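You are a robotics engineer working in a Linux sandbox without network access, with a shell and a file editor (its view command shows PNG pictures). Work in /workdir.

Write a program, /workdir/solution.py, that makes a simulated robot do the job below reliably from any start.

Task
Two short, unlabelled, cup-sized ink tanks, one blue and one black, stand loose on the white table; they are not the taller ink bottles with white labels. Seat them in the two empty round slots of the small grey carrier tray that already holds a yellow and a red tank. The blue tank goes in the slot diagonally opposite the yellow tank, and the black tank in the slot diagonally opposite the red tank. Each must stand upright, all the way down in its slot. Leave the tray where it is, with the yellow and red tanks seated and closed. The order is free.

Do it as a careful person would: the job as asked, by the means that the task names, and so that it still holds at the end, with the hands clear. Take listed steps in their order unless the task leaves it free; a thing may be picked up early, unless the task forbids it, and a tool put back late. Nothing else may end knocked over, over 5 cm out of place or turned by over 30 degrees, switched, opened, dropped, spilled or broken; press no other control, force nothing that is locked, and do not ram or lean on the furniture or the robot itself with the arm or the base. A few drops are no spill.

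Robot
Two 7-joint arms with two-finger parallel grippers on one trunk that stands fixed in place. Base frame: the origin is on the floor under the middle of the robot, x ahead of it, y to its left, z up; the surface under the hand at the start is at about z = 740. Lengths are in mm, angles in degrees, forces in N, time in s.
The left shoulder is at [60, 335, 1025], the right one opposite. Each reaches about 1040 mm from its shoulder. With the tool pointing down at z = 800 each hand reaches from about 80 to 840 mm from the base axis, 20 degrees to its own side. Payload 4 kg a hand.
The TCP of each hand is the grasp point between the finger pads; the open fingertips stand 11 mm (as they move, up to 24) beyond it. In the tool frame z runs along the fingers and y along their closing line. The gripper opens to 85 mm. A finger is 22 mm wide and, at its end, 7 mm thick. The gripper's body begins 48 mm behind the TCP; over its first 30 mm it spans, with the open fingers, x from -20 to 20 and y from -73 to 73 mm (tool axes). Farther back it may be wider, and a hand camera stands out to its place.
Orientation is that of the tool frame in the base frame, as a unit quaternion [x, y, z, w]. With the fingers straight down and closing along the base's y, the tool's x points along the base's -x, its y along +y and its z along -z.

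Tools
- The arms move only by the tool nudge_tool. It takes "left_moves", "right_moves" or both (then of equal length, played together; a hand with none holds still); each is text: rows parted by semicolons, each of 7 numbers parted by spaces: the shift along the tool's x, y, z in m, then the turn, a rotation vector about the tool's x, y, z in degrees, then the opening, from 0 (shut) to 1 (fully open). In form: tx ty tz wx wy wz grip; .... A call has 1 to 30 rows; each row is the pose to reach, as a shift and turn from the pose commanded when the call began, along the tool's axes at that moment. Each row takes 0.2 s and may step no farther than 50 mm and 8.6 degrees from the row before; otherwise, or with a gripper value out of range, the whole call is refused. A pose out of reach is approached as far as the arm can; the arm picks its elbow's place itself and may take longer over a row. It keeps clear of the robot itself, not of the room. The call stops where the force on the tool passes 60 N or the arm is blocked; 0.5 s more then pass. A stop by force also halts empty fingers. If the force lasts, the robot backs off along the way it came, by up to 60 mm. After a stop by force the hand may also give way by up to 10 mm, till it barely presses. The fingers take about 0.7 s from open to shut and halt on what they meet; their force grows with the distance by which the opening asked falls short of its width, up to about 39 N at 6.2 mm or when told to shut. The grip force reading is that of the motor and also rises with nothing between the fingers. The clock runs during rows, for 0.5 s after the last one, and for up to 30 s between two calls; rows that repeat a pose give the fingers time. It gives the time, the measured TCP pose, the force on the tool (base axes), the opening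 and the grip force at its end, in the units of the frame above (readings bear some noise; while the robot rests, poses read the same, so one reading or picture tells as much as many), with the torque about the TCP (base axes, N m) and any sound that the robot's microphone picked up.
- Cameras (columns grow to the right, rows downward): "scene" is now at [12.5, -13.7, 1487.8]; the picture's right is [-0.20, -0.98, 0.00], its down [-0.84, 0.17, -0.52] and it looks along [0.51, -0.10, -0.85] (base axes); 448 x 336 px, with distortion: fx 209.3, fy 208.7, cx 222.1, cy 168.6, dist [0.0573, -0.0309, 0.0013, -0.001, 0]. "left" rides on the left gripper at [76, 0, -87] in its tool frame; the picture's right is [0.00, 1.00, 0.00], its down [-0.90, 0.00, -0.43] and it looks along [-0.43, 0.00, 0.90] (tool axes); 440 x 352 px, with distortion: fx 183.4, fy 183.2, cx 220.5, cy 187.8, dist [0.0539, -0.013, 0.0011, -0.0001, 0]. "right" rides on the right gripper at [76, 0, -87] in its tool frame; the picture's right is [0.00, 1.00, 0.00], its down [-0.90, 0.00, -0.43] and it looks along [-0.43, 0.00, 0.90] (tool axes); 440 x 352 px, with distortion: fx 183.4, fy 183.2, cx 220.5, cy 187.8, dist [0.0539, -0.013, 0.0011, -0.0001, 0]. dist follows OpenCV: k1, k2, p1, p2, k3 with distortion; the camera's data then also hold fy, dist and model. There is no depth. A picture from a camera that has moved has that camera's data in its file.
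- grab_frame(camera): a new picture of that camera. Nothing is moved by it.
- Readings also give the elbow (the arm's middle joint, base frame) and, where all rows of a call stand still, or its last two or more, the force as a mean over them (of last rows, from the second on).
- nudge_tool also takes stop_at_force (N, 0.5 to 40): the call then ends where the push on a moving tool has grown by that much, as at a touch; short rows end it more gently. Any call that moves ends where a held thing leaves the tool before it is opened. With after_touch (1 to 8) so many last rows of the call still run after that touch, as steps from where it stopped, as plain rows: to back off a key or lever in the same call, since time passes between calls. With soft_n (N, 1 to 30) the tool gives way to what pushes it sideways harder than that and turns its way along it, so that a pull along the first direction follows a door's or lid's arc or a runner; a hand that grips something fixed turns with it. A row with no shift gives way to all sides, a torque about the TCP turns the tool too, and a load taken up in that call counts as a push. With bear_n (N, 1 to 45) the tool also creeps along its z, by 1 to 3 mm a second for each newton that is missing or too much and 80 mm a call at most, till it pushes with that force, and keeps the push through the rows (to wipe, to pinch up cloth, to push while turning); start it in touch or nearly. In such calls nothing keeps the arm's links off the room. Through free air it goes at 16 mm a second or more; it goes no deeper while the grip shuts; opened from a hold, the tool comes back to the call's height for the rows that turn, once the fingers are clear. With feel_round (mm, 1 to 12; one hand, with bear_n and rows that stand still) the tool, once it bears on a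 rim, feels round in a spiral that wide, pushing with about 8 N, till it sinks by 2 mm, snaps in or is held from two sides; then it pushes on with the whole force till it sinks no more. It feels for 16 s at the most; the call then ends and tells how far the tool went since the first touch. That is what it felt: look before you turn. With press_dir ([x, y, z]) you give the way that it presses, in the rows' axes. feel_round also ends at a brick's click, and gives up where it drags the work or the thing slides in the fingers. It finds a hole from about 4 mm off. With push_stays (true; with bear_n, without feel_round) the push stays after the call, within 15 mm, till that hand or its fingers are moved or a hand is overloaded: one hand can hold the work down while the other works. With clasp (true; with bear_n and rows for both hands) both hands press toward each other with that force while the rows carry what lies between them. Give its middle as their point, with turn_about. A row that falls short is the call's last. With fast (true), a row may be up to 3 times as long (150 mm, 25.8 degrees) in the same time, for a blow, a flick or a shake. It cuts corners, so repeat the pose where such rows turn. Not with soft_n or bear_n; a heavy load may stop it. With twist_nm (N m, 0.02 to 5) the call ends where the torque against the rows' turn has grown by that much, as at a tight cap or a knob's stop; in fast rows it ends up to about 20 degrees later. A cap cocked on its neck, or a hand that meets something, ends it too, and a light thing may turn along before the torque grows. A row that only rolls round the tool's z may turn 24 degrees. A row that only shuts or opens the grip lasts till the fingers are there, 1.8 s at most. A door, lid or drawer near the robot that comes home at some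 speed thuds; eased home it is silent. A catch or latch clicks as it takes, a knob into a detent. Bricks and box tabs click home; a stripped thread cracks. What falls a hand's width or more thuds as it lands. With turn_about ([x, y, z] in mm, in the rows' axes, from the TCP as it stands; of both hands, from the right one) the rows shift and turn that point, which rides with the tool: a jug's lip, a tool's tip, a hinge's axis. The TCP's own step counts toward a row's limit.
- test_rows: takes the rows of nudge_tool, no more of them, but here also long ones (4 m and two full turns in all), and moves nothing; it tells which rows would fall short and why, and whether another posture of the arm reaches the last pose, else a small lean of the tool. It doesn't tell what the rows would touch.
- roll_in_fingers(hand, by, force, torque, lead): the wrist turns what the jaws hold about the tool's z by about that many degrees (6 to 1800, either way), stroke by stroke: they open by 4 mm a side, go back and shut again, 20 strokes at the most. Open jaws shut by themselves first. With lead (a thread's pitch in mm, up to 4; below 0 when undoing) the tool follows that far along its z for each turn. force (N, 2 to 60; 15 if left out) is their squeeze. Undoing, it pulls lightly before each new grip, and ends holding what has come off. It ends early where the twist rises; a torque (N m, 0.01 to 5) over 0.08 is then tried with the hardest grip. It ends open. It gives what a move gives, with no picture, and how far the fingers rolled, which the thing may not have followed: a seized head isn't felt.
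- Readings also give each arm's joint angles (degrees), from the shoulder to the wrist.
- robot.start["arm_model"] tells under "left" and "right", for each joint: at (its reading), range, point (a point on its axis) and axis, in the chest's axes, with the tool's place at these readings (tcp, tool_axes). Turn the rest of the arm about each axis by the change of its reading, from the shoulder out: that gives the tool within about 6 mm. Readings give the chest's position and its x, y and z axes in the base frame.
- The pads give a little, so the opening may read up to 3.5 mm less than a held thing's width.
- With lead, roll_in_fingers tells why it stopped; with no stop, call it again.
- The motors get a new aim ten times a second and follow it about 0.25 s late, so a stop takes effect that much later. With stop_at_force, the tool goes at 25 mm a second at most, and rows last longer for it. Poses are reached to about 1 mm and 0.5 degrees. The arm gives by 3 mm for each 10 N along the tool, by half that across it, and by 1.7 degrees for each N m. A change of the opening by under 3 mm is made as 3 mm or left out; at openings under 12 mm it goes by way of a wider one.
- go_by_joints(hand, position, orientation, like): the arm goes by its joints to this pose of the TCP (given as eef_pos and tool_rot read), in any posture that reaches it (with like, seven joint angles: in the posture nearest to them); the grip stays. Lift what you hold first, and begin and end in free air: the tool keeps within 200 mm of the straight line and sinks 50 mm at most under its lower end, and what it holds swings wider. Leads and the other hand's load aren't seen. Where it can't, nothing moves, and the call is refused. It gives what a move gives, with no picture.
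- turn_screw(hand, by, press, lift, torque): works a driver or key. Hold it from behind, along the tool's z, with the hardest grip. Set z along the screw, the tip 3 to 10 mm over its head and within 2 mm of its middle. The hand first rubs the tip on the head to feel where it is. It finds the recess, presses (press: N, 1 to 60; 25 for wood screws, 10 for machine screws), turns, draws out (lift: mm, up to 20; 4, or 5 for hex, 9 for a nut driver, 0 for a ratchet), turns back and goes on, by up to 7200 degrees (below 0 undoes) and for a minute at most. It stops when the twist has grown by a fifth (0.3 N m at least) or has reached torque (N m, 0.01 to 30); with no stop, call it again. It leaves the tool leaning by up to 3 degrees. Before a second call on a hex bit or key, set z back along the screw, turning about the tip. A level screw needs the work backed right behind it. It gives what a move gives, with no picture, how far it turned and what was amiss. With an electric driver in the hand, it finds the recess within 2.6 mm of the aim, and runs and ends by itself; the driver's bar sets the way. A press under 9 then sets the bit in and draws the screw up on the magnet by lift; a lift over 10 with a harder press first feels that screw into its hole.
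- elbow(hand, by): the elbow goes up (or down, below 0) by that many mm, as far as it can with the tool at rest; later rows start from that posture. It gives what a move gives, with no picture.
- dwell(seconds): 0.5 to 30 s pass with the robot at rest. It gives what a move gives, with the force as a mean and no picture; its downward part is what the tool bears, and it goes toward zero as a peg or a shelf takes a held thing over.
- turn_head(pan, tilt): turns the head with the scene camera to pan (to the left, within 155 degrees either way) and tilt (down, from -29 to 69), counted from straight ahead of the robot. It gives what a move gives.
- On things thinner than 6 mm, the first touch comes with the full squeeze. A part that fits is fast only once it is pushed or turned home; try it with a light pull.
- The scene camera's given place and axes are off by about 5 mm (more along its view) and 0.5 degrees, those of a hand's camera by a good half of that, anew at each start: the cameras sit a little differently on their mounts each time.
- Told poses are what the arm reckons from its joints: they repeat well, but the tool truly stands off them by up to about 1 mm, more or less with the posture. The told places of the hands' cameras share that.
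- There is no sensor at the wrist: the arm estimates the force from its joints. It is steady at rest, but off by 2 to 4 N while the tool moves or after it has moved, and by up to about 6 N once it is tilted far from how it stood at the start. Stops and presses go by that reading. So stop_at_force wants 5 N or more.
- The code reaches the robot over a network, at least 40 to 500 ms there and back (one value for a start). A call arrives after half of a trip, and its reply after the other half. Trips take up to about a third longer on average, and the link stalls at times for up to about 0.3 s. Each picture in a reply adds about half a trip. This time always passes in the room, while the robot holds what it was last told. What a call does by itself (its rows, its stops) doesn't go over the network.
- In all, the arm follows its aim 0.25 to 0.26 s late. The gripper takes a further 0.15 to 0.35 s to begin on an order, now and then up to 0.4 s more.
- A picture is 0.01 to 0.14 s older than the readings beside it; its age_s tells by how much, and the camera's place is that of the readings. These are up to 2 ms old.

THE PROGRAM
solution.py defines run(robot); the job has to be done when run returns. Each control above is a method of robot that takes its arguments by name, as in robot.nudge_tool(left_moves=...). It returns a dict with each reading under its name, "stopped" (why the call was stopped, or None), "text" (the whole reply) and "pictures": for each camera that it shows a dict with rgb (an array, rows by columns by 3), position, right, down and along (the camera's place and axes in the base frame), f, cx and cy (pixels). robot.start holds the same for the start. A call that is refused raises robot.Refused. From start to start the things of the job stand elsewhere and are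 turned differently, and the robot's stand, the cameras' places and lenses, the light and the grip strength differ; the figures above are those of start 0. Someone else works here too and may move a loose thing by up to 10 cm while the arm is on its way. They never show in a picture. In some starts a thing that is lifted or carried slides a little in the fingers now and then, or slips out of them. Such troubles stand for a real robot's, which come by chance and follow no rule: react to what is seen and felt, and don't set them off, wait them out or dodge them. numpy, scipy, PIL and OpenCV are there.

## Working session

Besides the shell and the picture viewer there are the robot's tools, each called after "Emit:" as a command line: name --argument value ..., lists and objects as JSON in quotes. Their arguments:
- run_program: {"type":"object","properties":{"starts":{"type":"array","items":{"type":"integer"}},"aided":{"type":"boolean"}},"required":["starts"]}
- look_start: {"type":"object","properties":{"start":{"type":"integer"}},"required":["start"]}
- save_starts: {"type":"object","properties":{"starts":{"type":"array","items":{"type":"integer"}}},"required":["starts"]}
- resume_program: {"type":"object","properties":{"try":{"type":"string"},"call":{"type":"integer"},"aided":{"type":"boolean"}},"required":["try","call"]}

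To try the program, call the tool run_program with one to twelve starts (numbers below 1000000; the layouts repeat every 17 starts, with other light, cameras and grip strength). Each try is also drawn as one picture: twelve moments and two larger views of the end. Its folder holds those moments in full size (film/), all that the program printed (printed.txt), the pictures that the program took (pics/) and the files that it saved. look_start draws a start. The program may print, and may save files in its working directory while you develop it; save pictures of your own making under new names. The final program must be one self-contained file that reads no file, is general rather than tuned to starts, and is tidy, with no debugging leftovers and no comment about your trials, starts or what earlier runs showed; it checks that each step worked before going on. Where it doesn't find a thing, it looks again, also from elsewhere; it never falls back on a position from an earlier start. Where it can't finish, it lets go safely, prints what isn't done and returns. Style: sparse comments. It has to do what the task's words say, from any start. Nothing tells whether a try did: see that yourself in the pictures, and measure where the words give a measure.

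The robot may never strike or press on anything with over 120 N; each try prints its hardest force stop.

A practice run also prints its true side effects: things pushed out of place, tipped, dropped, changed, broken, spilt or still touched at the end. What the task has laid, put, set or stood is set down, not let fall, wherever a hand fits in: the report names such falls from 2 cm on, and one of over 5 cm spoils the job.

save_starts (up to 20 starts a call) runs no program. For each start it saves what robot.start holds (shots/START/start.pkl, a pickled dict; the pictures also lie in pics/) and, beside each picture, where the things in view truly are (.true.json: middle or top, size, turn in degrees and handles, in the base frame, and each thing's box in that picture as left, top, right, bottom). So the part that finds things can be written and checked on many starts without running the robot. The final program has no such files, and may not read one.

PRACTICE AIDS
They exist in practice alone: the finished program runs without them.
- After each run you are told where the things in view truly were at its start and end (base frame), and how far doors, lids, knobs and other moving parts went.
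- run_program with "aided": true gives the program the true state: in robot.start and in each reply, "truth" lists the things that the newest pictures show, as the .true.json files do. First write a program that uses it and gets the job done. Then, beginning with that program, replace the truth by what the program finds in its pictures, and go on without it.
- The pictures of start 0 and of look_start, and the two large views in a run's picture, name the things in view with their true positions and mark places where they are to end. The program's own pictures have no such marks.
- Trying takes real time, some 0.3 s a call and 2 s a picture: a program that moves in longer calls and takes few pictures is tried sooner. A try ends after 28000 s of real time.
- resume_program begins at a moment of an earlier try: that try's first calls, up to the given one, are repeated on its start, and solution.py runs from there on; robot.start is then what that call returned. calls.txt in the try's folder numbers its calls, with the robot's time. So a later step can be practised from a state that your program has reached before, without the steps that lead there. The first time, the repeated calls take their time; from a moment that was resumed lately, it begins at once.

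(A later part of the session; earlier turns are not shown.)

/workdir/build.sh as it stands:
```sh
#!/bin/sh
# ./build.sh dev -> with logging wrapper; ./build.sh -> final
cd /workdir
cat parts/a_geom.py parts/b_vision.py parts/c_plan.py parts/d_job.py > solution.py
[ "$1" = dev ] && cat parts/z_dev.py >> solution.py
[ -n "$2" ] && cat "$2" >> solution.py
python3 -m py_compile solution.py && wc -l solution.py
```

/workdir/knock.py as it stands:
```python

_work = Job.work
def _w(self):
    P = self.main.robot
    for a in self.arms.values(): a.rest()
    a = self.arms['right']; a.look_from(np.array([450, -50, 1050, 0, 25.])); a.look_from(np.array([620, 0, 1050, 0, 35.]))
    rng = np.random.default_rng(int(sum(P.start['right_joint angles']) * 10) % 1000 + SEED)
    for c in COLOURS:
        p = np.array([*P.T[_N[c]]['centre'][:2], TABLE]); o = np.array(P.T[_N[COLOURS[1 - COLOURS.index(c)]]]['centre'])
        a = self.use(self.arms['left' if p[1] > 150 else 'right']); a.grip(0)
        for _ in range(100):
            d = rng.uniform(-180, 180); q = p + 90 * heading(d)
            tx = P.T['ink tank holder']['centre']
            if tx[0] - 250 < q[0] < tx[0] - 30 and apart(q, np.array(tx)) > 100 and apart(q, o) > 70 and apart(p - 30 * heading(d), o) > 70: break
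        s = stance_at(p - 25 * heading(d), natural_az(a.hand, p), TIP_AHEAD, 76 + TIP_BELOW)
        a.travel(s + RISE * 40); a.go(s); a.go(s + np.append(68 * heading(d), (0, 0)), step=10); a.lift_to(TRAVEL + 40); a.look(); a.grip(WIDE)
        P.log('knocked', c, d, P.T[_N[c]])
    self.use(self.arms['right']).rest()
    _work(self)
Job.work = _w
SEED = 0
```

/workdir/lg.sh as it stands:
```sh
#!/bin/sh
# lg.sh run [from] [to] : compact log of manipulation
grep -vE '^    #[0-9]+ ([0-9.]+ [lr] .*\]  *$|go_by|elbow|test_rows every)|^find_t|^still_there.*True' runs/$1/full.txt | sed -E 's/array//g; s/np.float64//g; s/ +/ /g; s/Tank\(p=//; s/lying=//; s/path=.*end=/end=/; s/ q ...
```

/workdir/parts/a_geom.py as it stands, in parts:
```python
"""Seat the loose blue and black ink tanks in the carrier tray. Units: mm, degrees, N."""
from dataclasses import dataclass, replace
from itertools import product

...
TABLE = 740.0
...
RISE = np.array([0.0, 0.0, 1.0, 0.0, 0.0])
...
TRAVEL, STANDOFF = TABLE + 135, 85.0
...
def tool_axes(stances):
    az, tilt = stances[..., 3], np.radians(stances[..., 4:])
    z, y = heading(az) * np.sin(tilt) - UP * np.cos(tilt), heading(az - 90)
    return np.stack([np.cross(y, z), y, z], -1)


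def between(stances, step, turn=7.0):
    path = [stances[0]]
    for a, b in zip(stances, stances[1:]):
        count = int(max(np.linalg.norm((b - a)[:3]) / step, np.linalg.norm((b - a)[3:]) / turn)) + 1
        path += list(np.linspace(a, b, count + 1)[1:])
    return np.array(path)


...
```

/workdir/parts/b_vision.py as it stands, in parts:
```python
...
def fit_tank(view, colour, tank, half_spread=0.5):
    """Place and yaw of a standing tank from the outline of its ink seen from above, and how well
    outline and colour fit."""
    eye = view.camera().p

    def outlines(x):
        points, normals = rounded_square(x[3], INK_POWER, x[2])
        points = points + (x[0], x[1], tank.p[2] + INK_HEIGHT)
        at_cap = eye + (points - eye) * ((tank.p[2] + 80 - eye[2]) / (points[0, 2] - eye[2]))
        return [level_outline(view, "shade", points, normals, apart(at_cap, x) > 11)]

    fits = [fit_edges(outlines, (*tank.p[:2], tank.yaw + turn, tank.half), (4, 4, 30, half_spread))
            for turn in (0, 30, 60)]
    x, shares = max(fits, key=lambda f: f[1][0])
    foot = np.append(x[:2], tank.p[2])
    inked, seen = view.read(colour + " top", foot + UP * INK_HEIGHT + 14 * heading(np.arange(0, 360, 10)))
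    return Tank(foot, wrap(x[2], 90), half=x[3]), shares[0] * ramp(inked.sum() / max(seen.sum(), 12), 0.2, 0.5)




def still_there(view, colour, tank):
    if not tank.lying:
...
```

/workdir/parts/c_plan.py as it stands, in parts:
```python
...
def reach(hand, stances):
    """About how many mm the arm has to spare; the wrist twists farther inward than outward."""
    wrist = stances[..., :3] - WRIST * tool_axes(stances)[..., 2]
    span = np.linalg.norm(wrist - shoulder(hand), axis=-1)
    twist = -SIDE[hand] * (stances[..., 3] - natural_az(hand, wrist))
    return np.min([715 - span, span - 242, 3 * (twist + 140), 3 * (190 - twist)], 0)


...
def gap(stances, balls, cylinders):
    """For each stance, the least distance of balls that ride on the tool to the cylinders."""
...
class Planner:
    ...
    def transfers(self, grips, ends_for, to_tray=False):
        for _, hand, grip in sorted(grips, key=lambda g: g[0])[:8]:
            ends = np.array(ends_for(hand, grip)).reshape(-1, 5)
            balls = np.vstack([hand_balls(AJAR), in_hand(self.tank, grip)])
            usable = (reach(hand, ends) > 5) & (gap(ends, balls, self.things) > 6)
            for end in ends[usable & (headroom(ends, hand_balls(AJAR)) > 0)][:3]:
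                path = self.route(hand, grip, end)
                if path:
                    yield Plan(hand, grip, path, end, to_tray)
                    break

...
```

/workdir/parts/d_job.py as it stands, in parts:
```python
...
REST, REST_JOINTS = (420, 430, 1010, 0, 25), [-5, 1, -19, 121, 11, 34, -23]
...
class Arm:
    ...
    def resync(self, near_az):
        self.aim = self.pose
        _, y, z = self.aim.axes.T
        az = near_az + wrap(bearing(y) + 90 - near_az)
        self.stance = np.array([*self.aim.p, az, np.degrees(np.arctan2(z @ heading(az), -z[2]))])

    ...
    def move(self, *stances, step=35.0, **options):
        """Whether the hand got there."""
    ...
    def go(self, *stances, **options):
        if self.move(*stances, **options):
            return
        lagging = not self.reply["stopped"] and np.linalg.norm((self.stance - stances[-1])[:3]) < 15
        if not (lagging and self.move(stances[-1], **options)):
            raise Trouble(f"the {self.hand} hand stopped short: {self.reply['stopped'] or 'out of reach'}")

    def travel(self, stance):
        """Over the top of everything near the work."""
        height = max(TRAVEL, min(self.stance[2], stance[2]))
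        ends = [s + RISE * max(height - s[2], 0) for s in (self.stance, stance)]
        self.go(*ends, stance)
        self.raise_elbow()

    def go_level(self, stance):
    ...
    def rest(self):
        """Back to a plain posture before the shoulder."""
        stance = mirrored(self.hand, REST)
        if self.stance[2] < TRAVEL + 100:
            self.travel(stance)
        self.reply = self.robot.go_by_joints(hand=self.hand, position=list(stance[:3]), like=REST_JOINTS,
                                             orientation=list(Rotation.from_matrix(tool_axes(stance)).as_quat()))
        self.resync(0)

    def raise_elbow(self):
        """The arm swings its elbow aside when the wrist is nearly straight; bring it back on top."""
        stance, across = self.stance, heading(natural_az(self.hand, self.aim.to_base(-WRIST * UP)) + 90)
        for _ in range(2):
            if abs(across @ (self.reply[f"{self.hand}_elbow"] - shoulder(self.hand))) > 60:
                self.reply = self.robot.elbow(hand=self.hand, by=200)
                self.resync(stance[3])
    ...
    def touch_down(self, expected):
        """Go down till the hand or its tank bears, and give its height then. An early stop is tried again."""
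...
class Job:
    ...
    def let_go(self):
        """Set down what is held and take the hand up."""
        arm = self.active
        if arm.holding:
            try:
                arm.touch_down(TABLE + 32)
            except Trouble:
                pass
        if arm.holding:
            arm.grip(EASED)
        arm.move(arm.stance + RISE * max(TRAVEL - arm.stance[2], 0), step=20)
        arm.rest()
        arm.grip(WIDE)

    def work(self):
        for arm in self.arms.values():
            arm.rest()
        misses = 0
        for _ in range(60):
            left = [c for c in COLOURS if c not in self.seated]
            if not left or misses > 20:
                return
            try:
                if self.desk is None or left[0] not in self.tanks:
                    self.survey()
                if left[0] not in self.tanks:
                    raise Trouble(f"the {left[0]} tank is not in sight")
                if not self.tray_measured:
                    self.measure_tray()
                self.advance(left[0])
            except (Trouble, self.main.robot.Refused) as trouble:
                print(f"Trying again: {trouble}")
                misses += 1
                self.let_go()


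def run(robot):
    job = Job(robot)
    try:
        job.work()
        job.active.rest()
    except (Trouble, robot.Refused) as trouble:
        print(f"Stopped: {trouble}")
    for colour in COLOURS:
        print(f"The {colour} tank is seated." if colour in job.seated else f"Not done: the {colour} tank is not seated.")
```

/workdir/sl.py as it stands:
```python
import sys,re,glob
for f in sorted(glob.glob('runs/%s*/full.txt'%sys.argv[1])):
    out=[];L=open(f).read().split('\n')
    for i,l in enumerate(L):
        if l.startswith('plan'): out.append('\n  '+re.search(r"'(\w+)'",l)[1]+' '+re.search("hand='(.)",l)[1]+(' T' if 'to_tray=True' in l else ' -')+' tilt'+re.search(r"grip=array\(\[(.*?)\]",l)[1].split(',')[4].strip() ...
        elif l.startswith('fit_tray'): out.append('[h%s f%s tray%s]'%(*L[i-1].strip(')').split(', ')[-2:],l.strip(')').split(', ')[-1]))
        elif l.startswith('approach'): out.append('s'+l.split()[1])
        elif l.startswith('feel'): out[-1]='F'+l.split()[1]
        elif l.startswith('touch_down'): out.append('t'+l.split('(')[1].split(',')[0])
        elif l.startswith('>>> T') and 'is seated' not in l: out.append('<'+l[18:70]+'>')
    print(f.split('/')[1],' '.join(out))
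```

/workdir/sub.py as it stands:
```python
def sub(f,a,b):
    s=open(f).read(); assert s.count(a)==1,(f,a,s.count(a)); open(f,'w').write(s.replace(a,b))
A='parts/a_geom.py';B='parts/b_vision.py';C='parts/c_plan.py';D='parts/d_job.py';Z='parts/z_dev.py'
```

```bash
cd /workdir && cat > /tmp/p1.py <<'EOF'
import sys; sys.path.insert(0,'/workdir')
from sub import *
sub(A, '''from dataclasses import dataclass, replace
''', '''from contextlib import suppress
from dataclasses import dataclass, replace
''')
sub(D, '''        """Over the top of everything near the work."""
        height = max(TRAVEL, min(self.stance[2], stance[2]))
        ends = [s + RISE * max(height - s[2], 0) for s in (self.stance, stance)]
        self.go(*ends, stance)
        self.raise_elbow()
''', '''        """Over the top of everything near the work; upright first where the elbow would fold too far."""
        height = max(TRAVEL, min(self.stance[2], stance[2]))
        start, end = (s + RISE * max(height - s[2], 0) for s in (self.stance, stance))
        ways = [start, end], [start, np.append(start[:4], 20), end]
        self.go(*max(ways, key=lambda way: min(reach(self.hand, between(way, 20)[1:]).min(), 5)), stance)
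        self.raise_elbow()
''')
sub(D, '''        if self.stance[2] < TRAVEL + 100:
            self.travel(stance)
        self.reply = self.robot.go_by_joints(hand=self.hand, position=list(stance[:3]), like=REST_JOINTS,
                                             orientation=list(Rotation.from_matrix(tool_axes(stance)).as_quat()))
        self.resync(0)
''', '''        if self.stance[2] < TRAVEL + 100:
            try:
                self.travel(stance)
            except Trouble:
                self.move(self.stance + RISE * (stance[2] - self.stance[2]))
        try:
            self.reply = self.robot.go_by_joints(hand=self.hand, position=list(stance[:3]), like=REST_JOINTS,
                                                 orientation=list(Rotation.from_matrix(tool_axes(stance)).as_quat()))
            self.resync(0)
        except self.robot.Refused:
            self.travel(stance)
''')
sub(D, '''        if arm.holding:
            try:
                arm.touch_down(TABLE + 32)
            except Trouble:
                pass
        if arm.holding:
''', '''        if arm.holding:
            with suppress(Trouble):
                arm.touch_down(TABLE + 32)
        if arm.holding:
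''')
sub(D, '''    def work(self):
        for arm in self.arms.values():
            arm.rest()
        misses = 0
''', '''    def work(self):
        failures, misses = (Trouble, self.main.robot.Refused), 0
        for arm in self.arms.values():
            with suppress(*failures):
                arm.rest()
''')
sub(D, '''            if not left or misses > 20:
                return
''', '''            if not left or misses > 20:
                break
''')
sub(D, '''            except (Trouble, self.main.robot.Refused) as trouble:
                print(f"Trying again: {trouble}")
                misses += 1
                self.let_go()


def run(robot):
    job = Job(robot)
    try:
        job.work()
        job.active.rest()
    except (Trouble, robot.Refused) as trouble:
        print(f"Stopped: {trouble}")
''', '''            except failures as trouble:
                print(f"Trying again: {trouble}")
                misses += 1
                with suppress(*failures):
                    self.let_go()
        with suppress(*failures):
            self.let_go()


def run(robot):
    job = Job(robot)
    job.work()
''')
sub(C, '''            usable = (reach(hand, ends) > 5) & (gap(ends, balls, self.things) > 6)
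''', '''            spare = np.minimum(reach(hand, ends), reach(hand, ends + RISE * 100))
            usable = (spare > 5) & (gap(ends, balls, self.things) > 6)
''')
sub(B, '''0.2, 0.5)




def still''', '''0.2, 0.5)


def still''')
EOF
python3 /tmp/p1.py && ./build.sh dev knock.py
python3 - <<'EOF'
import glob,re
for f in sorted(glob.glob('/workdir/runs/01[0-4]*/full.txt')):
    last={}
    held=False
    for l in open(f):
        if l.startswith('plan'): break
        if ' pic ' in l:
            for c,x,y in re.findall(r"\('(\w+)', \[([-\d.]+), ([-\d.]+)",l):
                p=(float(x),float(y))
                if c in last and abs(last[c][0]-p[0])+abs(last[c][1]-p[1])>3: print(f,c,last[c],p)
                last[c]=p
EOF
```

```text
1179 solution.py
```

Emit:
run_program --starts '[1,4,9,12]' --aided true

```text
start 1: the program ran to its end; ended at 422 s after 227 calls; force stops 0; side effects: none; picture: runs/017_start1/film.png
truly, at the start (base frame, mm): sealed cyan ink tank middle [543.0, 117.0, 782.0], turned -86.0 degrees; cyan tank seat top [822.0, -72.0, 743.0], turned -90.0 degrees; sealed black ink tank middle [665.0, -137.0, 782.0], turned 23.0 degrees; black tank seat top [777.0, -72.0, 743.0], turned -90.0 degrees; ink tube middle [826.0, 98.0, 821.0]; funnel middle [825.0, -315.0, 769.0], turned -70.0 degrees; yellow ink tank middle [777.0, -28.0, 782.0], turned -90.0 degrees
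truly, at the end (base frame, mm): sealed cyan ink tank middle [823.0, -71.0, 785.0], turned -177.0 degrees; sealed black ink tank middle [778.0, -71.0, 785.0], turned 92.0 degrees; black tank seat top [778.0, -72.0, 743.0], turned -90.0 degrees; spray bottle middle [805.0, 550.0, 875.0], turned -90.0 degrees; index card middle [700.0, 650.0, 740.0], turned -5.0 degrees
truly, parts that move: stop key slides from 0 (shut) to 1 (open) mm: -0 at the start, -0 to -0 on the way, -0 at the end; start key slides from 0 (shut) to 1 (open) mm: -0 at the start, -0 to -0 on the way, -0 at the end; feed key slides from 0 (shut) to 1 (open) mm: -0 at the start, -0 to -0 on the way, -0 at the end; ink key slides from 0 (shut) to 1 (open) mm: -0 at the start, -0 to -0 on the way, -0 at the end; clean key slides from 0 (shut) to 1 (open) mm: -0 at the start, -0 to -0 on the way, -0 at the end; mouse button slides from 0 (shut) to 1 (open) mm: -0 at the start, -0 to -0 on the way, -0 at the end; control panel turns from 0 (shut) to 72 (open) degrees: 57 at the start, 57 to 57 on the way, 57 at the end; computer power button slides from 0 (shut) to 2 (open) mm: -0 at the start, -0 to -0 on the way, -0 at the end
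422s The blue tank is seated.
422s The black tank is seated.

start 4: the program ran to its end; ended at 386 s after 210 calls; force stops 0; side effects: none; picture: runs/017_start4/film.png
truly, at the start (base frame, mm): sealed cyan ink tank middle [531.0, -9.0, 782.0], turned -131.0 degrees; cyan tank seat top [773.0, -22.0, 743.0], turned -90.0 degrees; sealed black ink tank middle [573.0, 61.0, 782.0], turned 135.0 degrees; black tank seat top [728.0, -22.0, 743.0], turned -90.0 degrees; ink tube middle [776.0, 148.0, 821.0]; funnel middle [775.0, -265.0, 769.0], turned -70.0 degrees; yellow ink tank middle [727.0, 22.0, 782.0], turned -90.0 degrees; ink tank holder middle [750.0, 0.0, 746.0], turned -90.0 degrees; magenta ink tank middle [773.0, 22.0, 782.0], turned -90.0 degrees
truly, at the end (base frame, mm): sealed cyan ink tank middle [773.0, -22.0, 785.0], turned -87.0 degrees; cyan tank seat top [773.0, -22.0, 743.0], turned -90.0 degrees; sealed black ink tank middle [728.0, -22.0, 785.0], turned 179.0 degrees; black tank seat top [728.0, -22.0, 743.0], turned -90.0 degrees; spray bottle middle [755.0, 600.0, 875.0], turned -90.0 degrees; waste ink beaker middle [770.0, -465.0, 778.0], turned -90.0 degrees; index card middle [650.0, 700.0, 740.0], turned -5.0 degrees
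truly, parts that move: start key slides from 0 (shut) to 1 (open) mm: -0 at the start, -0 to -0 on the way, -0 at the end; feed key slides from 0 (shut) to 1 (open) mm: -0 at the start, -0 to -0 on the way, -0 at the end; mouse button slides from 0 (shut) to 1 (open) mm: -0 at the start, -0 to -0 on the way, -0 at the end; computer power button slides from 0 (shut) to 2 (open) mm: -0 at the start, -0 to -0 on the way, -0 at the end; control panel turns from 0 (shut) to 72 (open) degrees: 57 at the start, 57 to 57 on the way, 57 at the end; stop key slides from 0 (shut) to 1 (open) mm: -0 at the start, -0 to -0 on the way, -0 at the end
142s Trying again: the blue tank has been moved
386s The blue tank is seated.
386s The black tank is seated.

start 9: the program ran to its end; ended at 1231 s after 732 calls; force stops 0; side effects: none; picture: runs/017_start9/film.png
truly, at the start (base frame, mm): sealed cyan ink tank middle [591.0, 126.0, 782.0], turned 129.0 degrees; cyan tank seat top [872.0, -22.0, 743.0], turned -90.0 degrees; sealed black ink tank middle [756.0, 51.0, 782.0], turned 23.0 degrees; black tank seat top [827.0, -22.0, 743.0], turned -90.0 degrees
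truly, at the end (base frame, mm): sealed cyan ink tank middle [873.0, -22.0, 785.0], turned 101.0 degrees; cyan tank seat top [873.0, -22.0, 743.0], turned -90.0 degrees; sealed black ink tank middle [759.0, 4.0, 759.0], turned 9.0 degrees; black tank seat top [828.0, -22.0, 743.0], turned -90.0 degrees
truly, parts that move: start key slides from 0 (shut) to 1 (open) mm: -0 at the start, -0 to -0 on the way, -0 at the end; stop key slides from 0 (shut) to 1 (open) mm: -0 at the start, -0 to -0 on the way, -0 at the end; feed key slides from 0 (shut) to 1 (open) mm: -0 at the start, -0 to -0 on the way, -0 at the end; ink key slides from 0 (shut) to 1 (open) mm: -0 at the start, -0 to -0 on the way, -0 at the end; control panel turns from 0 (shut) to 72 (open) degrees: 57 at the start, 57 to 57 on the way, 57 at the end; mouse button slides from 0 (shut) to 1 (open) mm: -0 at the start, -0 to -0 on the way, -0 at the end; computer power button slides from 0 (shut) to 2 (open) mm: -0 at the start, -0 to -0 on the way, -0 at the end; output tray slides from 0 (shut) to 160 (open) mm: 160 at the start, 160 to 160 on the way, 160 at the end
266s Trying again: no way to move the black tank
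320s Trying again: no way to move the black tank
367s Trying again: no way to move the black tank
414s Trying again: no way to move the black tank
460s Trying again: no way to move the black tank
507s Trying again: no way to move the black tank
555s Trying again: no way to move the black tank
603s Trying again: no way to move the black tank
650s Trying again: no way to move the black tank
697s Trying again: no way to move the black tank
745s Trying again: no way to move the black tank
792s Trying again: no way to move the black tank
838s Trying again: no way to move the black tank
885s Trying again: no way to move the black tank
932s Trying again: no way to move the black tank
980s Trying again: no way to move the black tank
1027s Trying again: no way to move the black tank
1074s Trying again: no way to move the black tank
1121s Trying again: no way to move the black tank
1169s Trying again: no way to move the black tank
1216s Trying again: no way to move the black tank
1231s The blue tank is seated.
1231s Not done: the black tank is not seated.

start 12: the program ran to its end; ended at 402 s after 208 calls; force stops 0; side effects: none; picture: runs/017_start12/film.png
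truly, at the start (base frame, mm): sealed cyan ink tank middle [654.0, 20.0, 782.0], turned 167.0 degrees; cyan tank seat top [873.0, -22.0, 743.0], turned -90.0 degrees; sealed black ink tank middle [575.0, -55.0, 782.0], turned 168.0 degrees; black tank seat top [828.0, -22.0, 743.0], turned -90.0 degrees
truly, at the end (base frame, mm): sealed cyan ink tank middle [872.0, -22.0, 785.0], turned 96.0 degrees; cyan tank seat top [873.0, -22.0, 743.0], turned -90.0 degrees; sealed black ink tank middle [828.0, -21.0, 785.0], turned 179.0 degrees; black tank seat top [828.0, -22.0, 743.0], turned -90.0 degrees
truly, parts that move: start key slides from 0 (shut) to 1 (open) mm: -0 at the start, -0 to -0 on the way, -0 at the end; feed key slides from 0 (shut) to 1 (open) mm: -0 at the start, -0 to -0 on the way, -0 at the end; mouse button slides from 0 (shut) to 1 (open) mm: -0 at the start, -0 to -0 on the way, -0 at the end; ink key slides from 0 (shut) to 1 (open) mm: -0 at the start, -0 to -0 on the way, -0 at the end; stop key slides from 0 (shut) to 1 (open) mm: -0 at the start, -0 to -0 on the way, -0 at the end; computer power button slides from 0 (shut) to 2 (open) mm: -0 at the start, -0 to -0 on the way, -0 at the end; control panel turns from 0 (shut) to 72 (open) degrees: 57 at the start, 57 to 57 on the way, 57 at the end; output tray slides from 0 (shut) to 160 (open) mm: 160 at the start, 160 to 160 on the way, 160 at the end
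402s The blue tank is seated.
402s The black tank is seated.
```

```bash
cd /workdir && python3 sl.py 017 | cut -c1-600; ./lg.sh 017_start4 | head -30; ./lg.sh 017_start9 | head -50; grep find_tank runs/017_start9/full.txt | tail -4
```

```text
017_start1 
  blue l - tilt-25. t780.8 
  blue r T tilt45. t792.4 [h18.56 f0.84 tray1.0] s0.7 t795.6 F-1.0 F-0.7 
  black r - tilt-25. t782.3 
  black r T tilt45. t792.1 [h18.5 f0.82 tray1.0] s0.0 t795.1 F-0.6 F-0.9 F-0.7
017_start12 
  blue l - tilt-25. t781.4 
  blue r T tilt45. t791.9 [h18.83 f0.76 tray1.0] s1.9 t795.2 F1.8 F1.8 
  black r T tilt45. t792.5 [h18.61 f0.46 tray1.0] s0.9 t795.7 F1.5 F2.0 F1.7
017_start4 
  blue r T tilt45. <the blue tank has been moved> 
  blue r - tilt-25. t780.9 
  blue r T tilt45. t792.0 [h18.5 f0.86 tray1.0] s0.5 t795.3 F-0.5 F-0.4 
  black r T tilt45. t792.2 [h18.42 f0.56 tray1.0] s0.0 t795.5 F-0.3 F-0.2 F-0.4
017_start9 
  blue l - tilt-18. t780.8 
  blue r T tilt45. t792.1 [h18.1 f0.87 tray1.0] s0.3 t795.3 F-0.5 F-0.3 <no way to move the black tank> <no way to move the black tank> <no way to move the black tank> <no way to move the black tank> <no way to move the black tank> <no way to move the black tank> <no way to move the black tank> <no way to move the black tank> <no way to move the black tank> <no way to move the black tank> <no way to move the black tank> <no way to move the black tank> <no way to move the black tank> <no way to move the black tank> <no way to move the black tank> <no way to move the black tank> <no way to move 
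 #4 pic 0 blue 531 -9 782 -131 0 black 573 61 782 135 0
 #14 pic 2 blue 574 -47 759 -134 91 black 573 61 782 135 0
knocked blue -48.51060951811431 {name: sealed cyan ink tank centre: 574 -47 759 size: 41 41 83 yaw: -134 tilt: 91 foot_top_z: 737 782}
 #21 pic 3 blue 574 -47 759 -134 91 black 617 66 782 138 0
knocked black 1.144519225902883 {name: sealed black ink tank centre: 617 66 782 size: 41 41 83 yaw: 138 tilt: 0 foot_top_z: 740 823}
calibrate 749.9 0.3 740.7 0.3  1.4 -0.5 -4.4 -0.4 0.5 -0.3 1
fit_tank blue 567.2 -46.3 740.  38 18.02 0.33
plan blue Planhand=right grip=550.8 -44.4 792.  -6.8 45.  end= 707.6 -100.2 792.  50.3 45.  to_tray=True
fit_tank blue 568.5 -45.1 740.  -17 16.92 0
still_there blue np.False_
>>> Trying again: the blue tank has been moved
plan blue Planhand=right grip=574.3 -45.4 770.  -45.  -25.  end=520.  -43.1 778.  32.4 65.  to_tray=False
 #102 190.9 r 22 520.9 -42.5 780.7 F  2.9 -3.7 6.4 w 39.5 e  356 -84 1194 TOUCH 18
 #104 193.9 r 10 520.3 -42.4 780.9 F  3.9 -3.3 6.3 w 39.5 e  356 -86 1198 TOUCH 6
touch_down 780.9 expected 778.5
 #109 pic 22 blue 529 -37 782 -62 0 black 617 66 782 138 0
fit_tank blue 530.2 -36.2 740.  31 19.9 0.94
plan blue Planhand=right grip=526.2 -52.2 792.  75.9 45.  end= 707.6 -100.2 792.  50.3 45.  to_tray=True
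fit_tank blue 529.3 -35.9 740.  32 19.73 0.81
fit_tank blue 528.9 -36.8 740.  30 18.98 0.81
 #131 241.2 r 23  708.1 -100.4 792.  F  1.5 -2.7 4.9 w 41.5 e  402 -336 1269 TOUCH 20
touch_down 792 expected 792
 #132 pic 27 blue 718 -88 781 -87 0 black 617 66 782 138 0
fit_tank blue 718.7 -87.9 740.  -15 18.5 0.86
fit_tray 750.2 0.7 740.7 0 1
 #135 pic 28 blue 735 -66 797 -87 0 black 617 66 782 138 0
fit_tank blue 735.  -66.3 755.4 -15 18.43 0.71
approach 0.5
 #139 251.5 r 14 762.7 -34.4 795.3 F  2.8 -2.7 5.2 w 41.5 e  417 -273 1241 TOUCH 12
touch_down 795.3 expected 795.3
 #4 pic 0 blue 591 126 782 129 0 black 756 51 782 23 0
 #14 pic 2 blue 641 153 759 115 91 black 756 51 782 23 0
knocked blue 18.42190408811348 {name: sealed cyan ink tank centre: 641 153 759 size: 41 41 83 yaw: 115 tilt: 91 foot_top_z: 737 782}
 #21 pic 3 blue 641 153 759 115 91 black 759 4 759 9 91
knocked black -92.20024909676224 {name: sealed black ink tank centre: 759 4 759 size: 41 41 83 yaw: 9 tilt: 91 foot_top_z: 737 782}
calibrate 850.2 0.6 740.8 0.1  0.6 2.9 -2.7 0.1 0.2 -0.  1
plan blue Planhand=left grip=641.1 153.2 770.  25.  -18.  end=627.  145.  778.  -18.5 72.  to_tray=False
 #84 155.5 l 22 627.5 144.4 780.9 F 0. 3.3 1.9 w 39.3 e  417 163 1173 TOUCH 18
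 #86 158.5 l 10 627.6 144.3 780.8 F 0. 2.4 1.6 w 39.3 e  417 163 1174 TOUCH 6
touch_down 780.8 expected 778.9
 #93 pic 18 blue 638 141 782 75 0 black 759 4 759 9 91
fit_tank blue 639.3 142.6 740.  -20 20.06 0.8
plan blue Planhand=right grip=624.3 135.6 792.  25.1 45.  end=807.6 -99.7 792.  50.1 45.  to_tray=True
fit_tank blue 639.9 142.3 740.  -14 20.13 0.92
fit_tank blue 638.4 141.2 740.  -16 18.74 0.75
 #117 223.4 r 22 808.2 -99.6 792.1 F -1.2 0.1 0.2 w 41.7 e  430 -269 1216 TOUCH 19
touch_down 792.1 expected 792.2
 #118 pic 23 blue 818 -87 782 101 0 black 759 4 759 9 91
fit_tank blue 818.2 -86.7 740.  -43 18.1 0.87
fit_tray 850.1 0.8 740.8 -0.2 1
 #121 pic 24 blue 835 -66 797 101 0 black 759 4 759 9 91
fit_tank blue 834.4 -65.2 755.2 44 18.05 0.8
approach 0.3
 #125 233.6 r 14 862.4 -34.1 795.3 F -0.7 1.2 0.9 w 41.7 e  444 -221 1159 TOUCH 12
touch_down 795.3 expected 795.4
 #131 245.4 r 13 811.1 -94. 764.8 F -0.6 -0.1 -0.7 w 0.0 e  438 -262 1196 TOUCH 12
touch_down 764.8 expected 766.3
feel -0.5
 #135 253.6 r 13 867. -29.5 851.  F -0.8 2. 1.8 w 0.0 e  432 -212 1182 TOUCH 11
touch_down 851 expected 852.3
feel -0.3
 #139 pic 25 blue 873 -22 785 101 0 black 759 4 759 9 91
>>> Trying again: no way to move the black tank
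>>> Trying again: no way to move the black tank
>>> Trying again: no way to move the black tank
>>> Trying again: no way to move the black tank
>>> Trying again: no way to move the black tank
>>> Trying again: no way to move the black tank
>>> Trying again: no way to move the black tank
>>> Trying again: no way to move the black tank
>>> Trying again: no way to move the black tank
>>> Trying again: no way to move the black tank
>>> Trying again: no way to move the black tank
>>> Trying again: no way to move the black tank
>>> Trying again: no way to move the black tank
>>> Trying again: no way to move the black tank
>>> Trying again: no way to move the black tank
>>> Trying again: no way to move the black tank
>>> Trying again: no way to move the black tank
>>> Trying again: no way to move the black tank
find_tank ('black', 0.67, Tank(p=array([760. ,  14. , 760.5]), yaw=-85, lying=True, half=18.8))
find_tank ('black', 0.65, Tank(p=array([760. ,  16. , 760.5]), yaw=-80, lying=True, half=18.8))
find_tank ('black', 0.67, Tank(p=array([760. ,  14. , 760.5]), yaw=-85, lying=True, half=18.8))
find_tank ('black', 0.65, Tank(p=array([760. ,  16. , 760.5]), yaw=-80, lying=True, half=18.8))
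```

View /workdir/runs/017_start9/film.png

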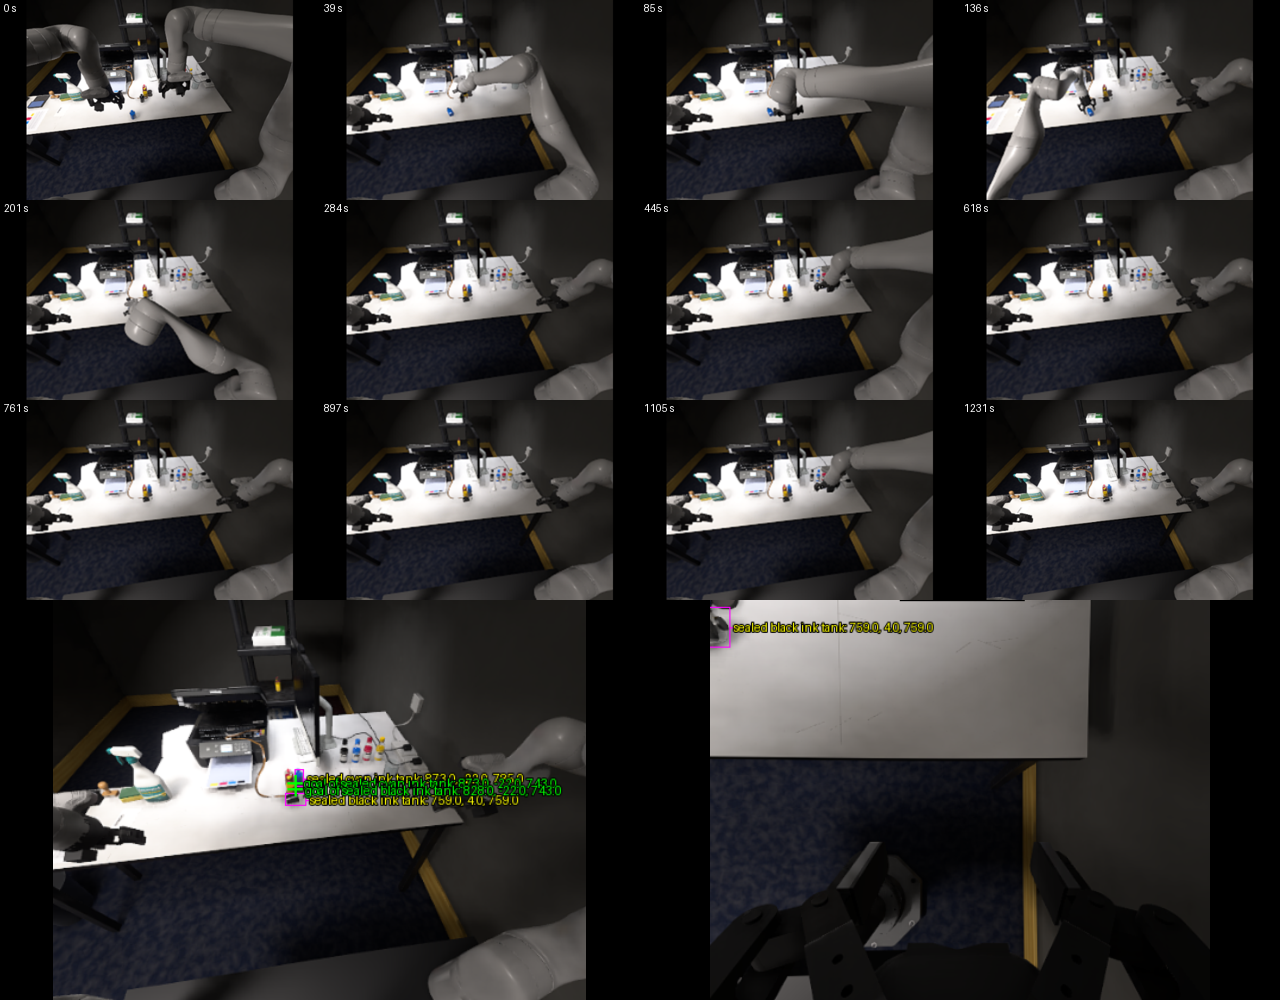

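```bash
cd /workdir && ./build.sh dev
```

```text
1158 solution.py
```

Emit:
run_program --starts '[40,41,42,43,44,45,46,47]'

```text
start 40: the program ran to its end; ended at 961 s after 531 calls; force stops 0; side effects: none; picture: runs/018_start40/film.png
truly, at the start (base frame, mm): sealed cyan ink tank middle [682.0, 395.0, 782.0], turned 177.0 degrees; cyan tank seat top [873.0, 28.0, 743.0], turned -90.0 degrees; sealed black ink tank middle [757.0, -26.0, 782.0], turned -139.0 degrees; black tank seat top [828.0, 28.0, 743.0], turned -90.0 degrees; funnel middle [875.0, -215.0, 769.0], turned -70.0 degrees; yellow tank stopper middle [828.0, 72.0, 825.0], turned -90.0 degrees
truly, at the end (base frame, mm): sealed cyan ink tank middle [873.0, 28.0, 785.0], turned 160.0 degrees; cyan tank seat top [873.0, 28.0, 743.0], turned -90.0 degrees; sealed black ink tank middle [828.0, 28.0, 785.0], turned -132.0 degrees; black tank seat top [828.0, 28.0, 743.0], turned -90.0 degrees
truly, parts that move: mouse button slides from 0 (shut) to 1 (open) mm: -0 at the start, -0 to -0 on the way, -0 at the end; computer power button slides from 0 (shut) to 2 (open) mm: -0 at the start, -0 to -0 on the way, -0 at the end; control panel turns from 0 (shut) to 72 (open) degrees: 57 at the start, 57 to 57 on the way, 57 at the end; output tray slides from 0 (shut) to 160 (open) mm: 160 at the start, 160 to 160 on the way, 160 at the end; scan key slides from 0 (shut) to 1 (open) mm: -0 at the start, -0 to -0 on the way, -0 at the end; start key slides from 0 (shut) to 1 (open) mm: -0 at the start, -0 to -0 on the way, -0 at the end; stop key slides from 0 (shut) to 1 (open) mm: -0 at the start, -0 to -0 on the way, -0 at the end; feed key slides from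 0 (shut) to 1 (open) mm: -0 at the start, -0 to -0 on the way, -0 at the end
89s Trying again: the black tank slipped, or the hand was stopped
213s Trying again: the blue tank slipped, or the hand was stopped
276s Trying again: the blue tank slipped, or the hand was stopped
421s Trying again: the black tank slipped, or the hand was stopped
519s Trying again: the black tank does not stand all the way down
544s Trying again: the black tank has been moved
568s Trying again: the black tank has been moved
593s Trying again: the black tank has been moved
618s Trying again: the black tank has been moved
642s Trying again: the black tank has been moved
667s Trying again: the black tank has been moved
692s Trying again: the black tank has been moved
717s Trying again: the black tank has been moved
742s Trying again: the black tank has been moved
766s Trying again: the black tank has been moved
791s Trying again: the black tank has been moved
816s Trying again: the black tank has been moved
837s Trying again: no way to move the black tank
895s Trying again: the black tank has been moved
922s Trying again: the black tank has been moved
949s Trying again: the black tank has been moved
961s The blue tank is seated.
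961s Not done: the black tank is not seated.

start 41: the program ran to its end; ended at 291 s after 159 calls; force stops 0; side effects: none; picture: runs/018_start41/film.png
truly, at the start (base frame, mm): sealed cyan ink tank middle [667.0, 258.0, 782.0], turned -1.0 degrees; cyan tank seat top [823.0, 28.0, 743.0], turned -90.0 degrees; sealed black ink tank middle [538.0, -141.0, 782.0], turned 31.0 degrees; black tank seat top [778.0, 28.0, 743.0], turned -90.0 degrees
truly, at the end (base frame, mm): sealed cyan ink tank middle [823.0, 27.0, 785.0], turned 5.0 degrees; sealed black ink tank middle [778.0, 28.0, 785.0], turned 84.0 degrees; black tank seat top [778.0, 28.0, 743.0], turned -90.0 degrees
truly, parts that move: control panel turns from 0 (shut) to 72 (open) degrees: 57 at the start, 57 to 57 on the way, 57 at the end; computer power button slides from 0 (shut) to 2 (open) mm: -0 at the start, -0 to -0 on the way, -0 at the end; mouse button slides from 0 (shut) to 1 (open) mm: -0 at the start, -0 to -0 on the way, -0 at the end; output tray slides from 0 (shut) to 160 (open) mm: 160 at the start, 160 to 160 on the way, 160 at the end; start key slides from 0 (shut) to 1 (open) mm: -0 at the start, -0 to -0 on the way, -0 at the end; stop key slides from 0 (shut) to 1 (open) mm: -0 at the start, -0 to -0 on the way, -0 at the end; feed key slides from 0 (shut) to 1 (open) mm: -0 at the start, -0 to -0 on the way, -0 at the end; ink key slides from 0 (shut) to 1 (open) mm: -0 at the start, -0 to -0 on the way, -0 at the end
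291s The blue tank is seated.
291s The black tank is seated.

start 42: the program ran to its end; ended at 283 s after 180 calls; force stops 0; side effects: none; picture: runs/018_start42/film.png
truly, at the start (base frame, mm): sealed cyan ink tank middle [474.0, 114.0, 782.0], turned -33.0 degrees; cyan tank seat top [772.0, -72.0, 743.0], turned -90.0 degrees; sealed black ink tank middle [649.0, -351.0, 782.0], turned 146.0 degrees; black tank seat top [727.0, -72.0, 743.0], turned -90.0 degrees; yellow tank stopper middle [727.0, -28.0, 825.0], turned -90.0 degrees; air filter middle [739.0, -38.0, 830.0], turned -90.0 degrees; funnel middle [775.0, -315.0, 769.0], turned -70.0 degrees; ink tube middle [776.0, 98.0, 821.0]; yellow ink tank middle [727.0, -28.0, 782.0], turned -90.0 degrees; magenta tank stopper middle [773.0, -28.0, 825.0], turned -90.0 degrees; ink tank holder middle [750.0, -50.0, 746.0], turned -90.0 degrees; magenta ink tank middle [773.0, -28.0, 782.0], turned -90.0 degrees
truly, at the end (base frame, mm): sealed cyan ink tank middle [772.0, -72.0, 785.0], turned -7.0 degrees; cyan tank seat top [773.0, -72.0, 743.0], turned -90.0 degrees; sealed black ink tank middle [728.0, -72.0, 785.0], turned 180.0 degrees; black tank seat top [728.0, -72.0, 743.0], turned -90.0 degrees; spray bottle trigger middle [755.0, 587.0, 965.0], turned to -0.0 degrees (shut 0.0, open 20.0); spray bottle middle [755.0, 550.0, 875.0], turned -90.0 degrees; index card middle [650.0, 650.0, 740.0], turned -5.0 degrees; waste ink beaker middle [770.0, -515.0, 778.0], turned -90.0 degrees; funnel middle [775.0, -315.0, 769.0], turned -70.0 degrees
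truly, parts that move: spray bottle trigger turns from 0 (shut) to 20 (open) degrees: -0 at the start, -0 to -0 on the way, -0 at the end; control panel turns from 0 (shut) to 72 (open) degrees: 57 at the start, 57 to 57 on the way, 57 at the end; output tray slides from 0 (shut) to 160 (open) mm: 160 at the start, 160 to 160 on the way, 160 at the end; computer power button slides from 0 (shut) to 2 (open) mm: -0 at the start, -0 to -0 on the way, -0 at the end; mouse button slides from 0 (shut) to 1 (open) mm: -0 at the start, -0 to -0 on the way, -0 at the end; escape key slides from 0 (shut) to 2 (open) mm: -0 at the start, -0 to -0 on the way, -0 at the end
283s The blue tank is seated.
283s The black tank is seated.

start 43: the program ran to its end; ended at 362 s after 209 calls; force stops 0; side effects: none; picture: runs/018_start43/film.png
truly, at the start (base frame, mm): sealed cyan ink tank middle [591.0, 126.0, 782.0], turned 129.0 degrees; cyan tank seat top [872.0, -22.0, 743.0], turned -90.0 degrees; sealed black ink tank middle [756.0, 51.0, 782.0], turned 23.0 degrees; black tank seat top [827.0, -22.0, 743.0], turned -90.0 degrees; yellow tank stopper middle [827.0, 22.0, 825.0], turned -90.0 degrees; air filter middle [839.0, 12.0, 830.0], turned -90.0 degrees; yellow ink tank middle [827.0, 22.0, 782.0], turned -90.0 degrees; air filter middle [861.0, 12.0, 830.0], turned -90.0 degrees; ink tube middle [904.0, 143.0, 829.0]; magenta tank stopper middle [873.0, 22.0, 825.0], turned -90.0 degrees
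truly, at the end (base frame, mm): sealed cyan ink tank middle [872.0, -22.0, 785.0], turned 103.0 degrees; cyan tank seat top [873.0, -22.0, 743.0], turned -90.0 degrees; sealed black ink tank middle [827.0, -22.0, 785.0], turned 39.0 degrees; black tank seat top [828.0, -22.0, 743.0], turned -90.0 degrees
truly, parts that move: mouse button slides from 0 (shut) to 1 (open) mm: -0 at the start, -0 to -0 on the way, -0 at the end; computer power button slides from 0 (shut) to 2 (open) mm: -0 at the start, -0 to -0 on the way, -0 at the end; escape key slides from 0 (shut) to 2 (open) mm: -0 at the start, -0 to -0 on the way, -0 at the end; control panel turns from 0 (shut) to 72 (open) degrees: 57 at the start, 57 to 57 on the way, 57 at the end; output tray slides from 0 (shut) to 160 (open) mm: 160 at the start, 160 to 160 on the way, 160 at the end
93s Trying again: the blue tank slipped, or the hand was stopped
136s Trying again: the blue tank slipped, or the hand was stopped
182s Trying again: the blue tank slipped, or the hand was stopped
362s The blue tank is seated.
362s The black tank is seated.

start 44: the program ran to its end; ended at 355 s after 188 calls; force stops 0; side effects: none; picture: runs/018_start44/film.png
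truly, at the start (base frame, mm): sealed cyan ink tank middle [734.0, 219.0, 782.0], turned 69.0 degrees; cyan tank seat top [873.0, -22.0, 743.0], turned -90.0 degrees; sealed black ink tank middle [775.0, -270.0, 782.0], turned 81.0 degrees; black tank seat top [828.0, -22.0, 743.0], turned -90.0 degrees; yellow tank stopper middle [827.0, 22.0, 825.0], turned -90.0 degrees; air filter middle [839.0, 12.0, 830.0], turned -90.0 degrees; ink tube middle [876.0, 148.0, 821.0]; yellow ink tank middle [827.0, 22.0, 782.0], turned -90.0 degrees; air filter middle [861.0, 12.0, 830.0], turned -90.0 degrees; magenta tank stopper middle [873.0, 22.0, 825.0], turned -90.0 degrees; funnel middle [875.0, -265.0, 769.0], turned -70.0 degrees; magenta ink tank middle [873.0, 22.0, 782.0], turned -90.0 degrees
truly, at the end (base frame, mm): sealed cyan ink tank middle [873.0, -22.0, 785.0], turned 76.0 degrees; cyan tank seat top [873.0, -22.0, 743.0], turned -90.0 degrees; sealed black ink tank middle [828.0, -22.0, 785.0], turned 177.0 degrees; black tank seat top [828.0, -22.0, 743.0], turned -90.0 degrees
truly, parts that move: mouse button slides from 0 (shut) to 1 (open) mm: -0 at the start, -0 to -0 on the way, -0 at the end; control panel turns from 0 (shut) to 72 (open) degrees: 57 at the start, 57 to 57 on the way, 57 at the end; computer power button slides from 0 (shut) to 2 (open) mm: -0 at the start, -0 to -0 on the way, -0 at the end; output tray slides from 0 (shut) to 160 (open) mm: 160 at the start, 160 to 160 on the way, 160 at the end; start key slides from 0 (shut) to 1 (open) mm: -0 at the start, -0 to -0 on the way, -0 at the end; stop key slides from 0 (shut) to 1 (open) mm: -0 at the start, -0 to -0 on the way, -0 at the end; ink key slides from 0 (shut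) to 1 (open) mm: -0 at the start, -0 to -0 on the way, -0 at the end; feed key slides from 0 (shut) to 1 (open) mm: -0 at the start, -0 to -0 on the way, -0 at the end
177s Trying again: the black tank slipped, or the hand was stopped
227s Trying again: the black tank slipped, or the hand was stopped
355s The blue tank is seated.
355s The black tank is seated.

start 45: the program ran to its end; ended at 822 s after 451 calls; force stops 0; side effects: none; picture: runs/018_start45/film.png
truly, at the start (base frame, mm): sealed cyan ink tank middle [623.0, 115.0, 782.0], turned 17.0 degrees; cyan tank seat top [872.0, -72.0, 743.0], turned -90.0 degrees; sealed black ink tank middle [630.0, -277.0, 782.0], turned -90.0 degrees; black tank seat top [827.0, -72.0, 743.0], turned -90.0 degrees; ink tube middle [876.0, 98.0, 821.0]
truly, at the end (base frame, mm): sealed cyan ink tank middle [874.0, -72.0, 785.0], turned 6.0 degrees; cyan tank seat top [873.0, -72.0, 743.0], turned -90.0 degrees; sealed black ink tank middle [829.0, -72.0, 785.0], turned -89.0 degrees; black tank seat top [828.0, -72.0, 743.0], turned -90.0 degrees
truly, parts that move: spray bottle trigger turns from 0 (shut) to 20 (open) degrees: -0 at the start, -0 to -0 on the way, -0 at the end; mouse button slides from 0 (shut) to 1 (open) mm: -0 at the start, -0 to -0 on the way, -0 at the end; computer power button slides from 0 (shut) to 2 (open) mm: -0 at the start, -0 to -0 on the way, -0 at the end; control panel turns from 0 (shut) to 72 (open) degrees: 57 at the start, 57 to 57 on the way, 57 at the end; output tray slides from 0 (shut) to 160 (open) mm: 160 at the start, 160 to 160 on the way, 160 at the end; start key slides from 0 (shut) to 1 (open) mm: -0 at the start,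 -0 to -0 on the way, -0 at the end; stop key slides from 0 (shut) to 1 (open) mm: -0 at the start, -0 to -0 on the way, -0 at the end; escape key slides from 0 (shut) to 2 (open) mm: -0 at the start, -0 to -0 on the way, -0 at the end
251s Trying again: the blue tank does not stand all the way down
280s Trying again: the black tank has been moved
307s Trying again: the black tank has been moved
335s Trying again: the black tank has been moved
363s Trying again: the black tank has been moved
392s Trying again: the black tank has been moved
420s Trying again: the black tank has been moved
448s Trying again: the black tank has been moved
477s Trying again: the black tank has been moved
505s Trying again: the black tank has been moved
534s Trying again: the black tank has been moved
562s Trying again: the black tank has been moved
590s Trying again: the black tank has been moved
618s Trying again: the black tank has been moved
646s Trying again: the black tank has been moved
674s Trying again: the black tank has been moved
702s Trying again: the black tank has been moved
731s Trying again: the black tank has been moved
759s Trying again: the black tank has been moved
787s Trying again: the black tank has been moved
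809s Trying again: no way to move the black tank
822s Not done: the blue tank is not seated.
822s Not done: the black tank is not seated.

start 46: the program ran to its end; ended at 233 s after 136 calls; force stops 0; side effects: none; picture: runs/018_start46/film.png
truly, at the start (base frame, mm): sealed cyan ink tank middle [654.0, 20.0, 782.0], turned 167.0 degrees; cyan tank seat top [873.0, -22.0, 743.0], turned -90.0 degrees; sealed black ink tank middle [575.0, -55.0, 782.0], turned 168.0 degrees; black tank seat top [828.0, -22.0, 743.0], turned -90.0 degrees; yellow tank stopper middle [827.0, 22.0, 825.0], turned -90.0 degrees; ink tube middle [876.0, 148.0, 821.0]
truly, at the end (base frame, mm): sealed cyan ink tank middle [873.0, -22.0, 785.0], turned -152.0 degrees; cyan tank seat top [873.0, -22.0, 743.0], turned -90.0 degrees; sealed black ink tank middle [829.0, -23.0, 785.0], turned 179.0 degrees; black tank seat top [828.0, -22.0, 743.0], turned -90.0 degrees
truly, parts that move: mouse button slides from 0 (shut) to 1 (open) mm: -0 at the start, -0 to -0 on the way, -0 at the end; computer power button slides from 0 (shut) to 2 (open) mm: -0 at the start, -0 to -0 on the way, -0 at the end; escape key slides from 0 (shut) to 2 (open) mm: -0 at the start, -0 to -0 on the way, -0 at the end
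233s The blue tank is seated.
233s The black tank is seated.

start 47: the program ran to its end; ended at 418 s after 222 calls; force stops 0; side effects: none; picture: runs/018_start47/film.png
truly, at the start (base frame, mm): sealed cyan ink tank middle [749.0, 89.0, 782.0], turned 122.0 degrees; cyan tank seat top [822.0, -22.0, 743.0], turned -90.0 degrees; sealed black ink tank middle [682.0, -154.0, 782.0], turned 134.0 degrees; black tank seat top [777.0, -22.0, 743.0], turned -90.0 degrees; yellow tank stopper middle [777.0, 22.0, 825.0], turned -90.0 degrees; funnel middle [825.0, -265.0, 769.0], turned -70.0 degrees; yellow ink tank middle [777.0, 22.0, 782.0], turned -90.0 degrees; magenta tank stopper middle [823.0, 22.0, 825.0], turned -90.0 degrees; ink tank holder middle [800.0, 0.0, 746.0], turned -90.0 degrees; magenta ink tank middle [822.0, 22.0, 782.0], turned -90.0 degrees
truly, at the end (base frame, mm): sealed cyan ink tank middle [823.0, -22.0, 785.0], turned 170.0 degrees; cyan tank seat top [822.0, -22.0, 743.0], turned -90.0 degrees; sealed black ink tank middle [777.0, -21.0, 785.0], turned 179.0 degrees; black tank seat top [777.0, -22.0, 743.0], turned -90.0 degrees
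truly, parts that move: control panel turns from 0 (shut) to 72 (open) degrees: 57 at the start, 57 to 57 on the way, 57 at the end; computer power button slides from 0 (shut) to 2 (open) mm: -0 at the start, -0 to -0 on the way, -0 at the end; mouse button slides from 0 (shut) to 1 (open) mm: -0 at the start, -0 to -0 on the way, -0 at the end; output tray slides from 0 (shut) to 160 (open) mm: 160 at the start, 160 to 160 on the way, 160 at the end; start key slides from 0 (shut) to 1 (open) mm: -0 at the start, -0 to -0 on the way, -0 at the end; stop key slides from 0 (shut) to 1 (open) mm: -0 at the start, -0 to -0 on the way, -0 at the end; feed key slides from 0 (shut) to 1 (open) mm: -0 at the start, -0 to -0 on the way, -0 at the end; ink key slides from 0 (shut) to 1 (open) mm: -0 at the start, -0 to -0 on the way, -0 at the end
114s Trying again: the black tank slipped, or the hand was stopped
290s Trying again: the black tank slipped, or the hand was stopped
418s The blue tank is seated.
418s The black tank is seated.
```

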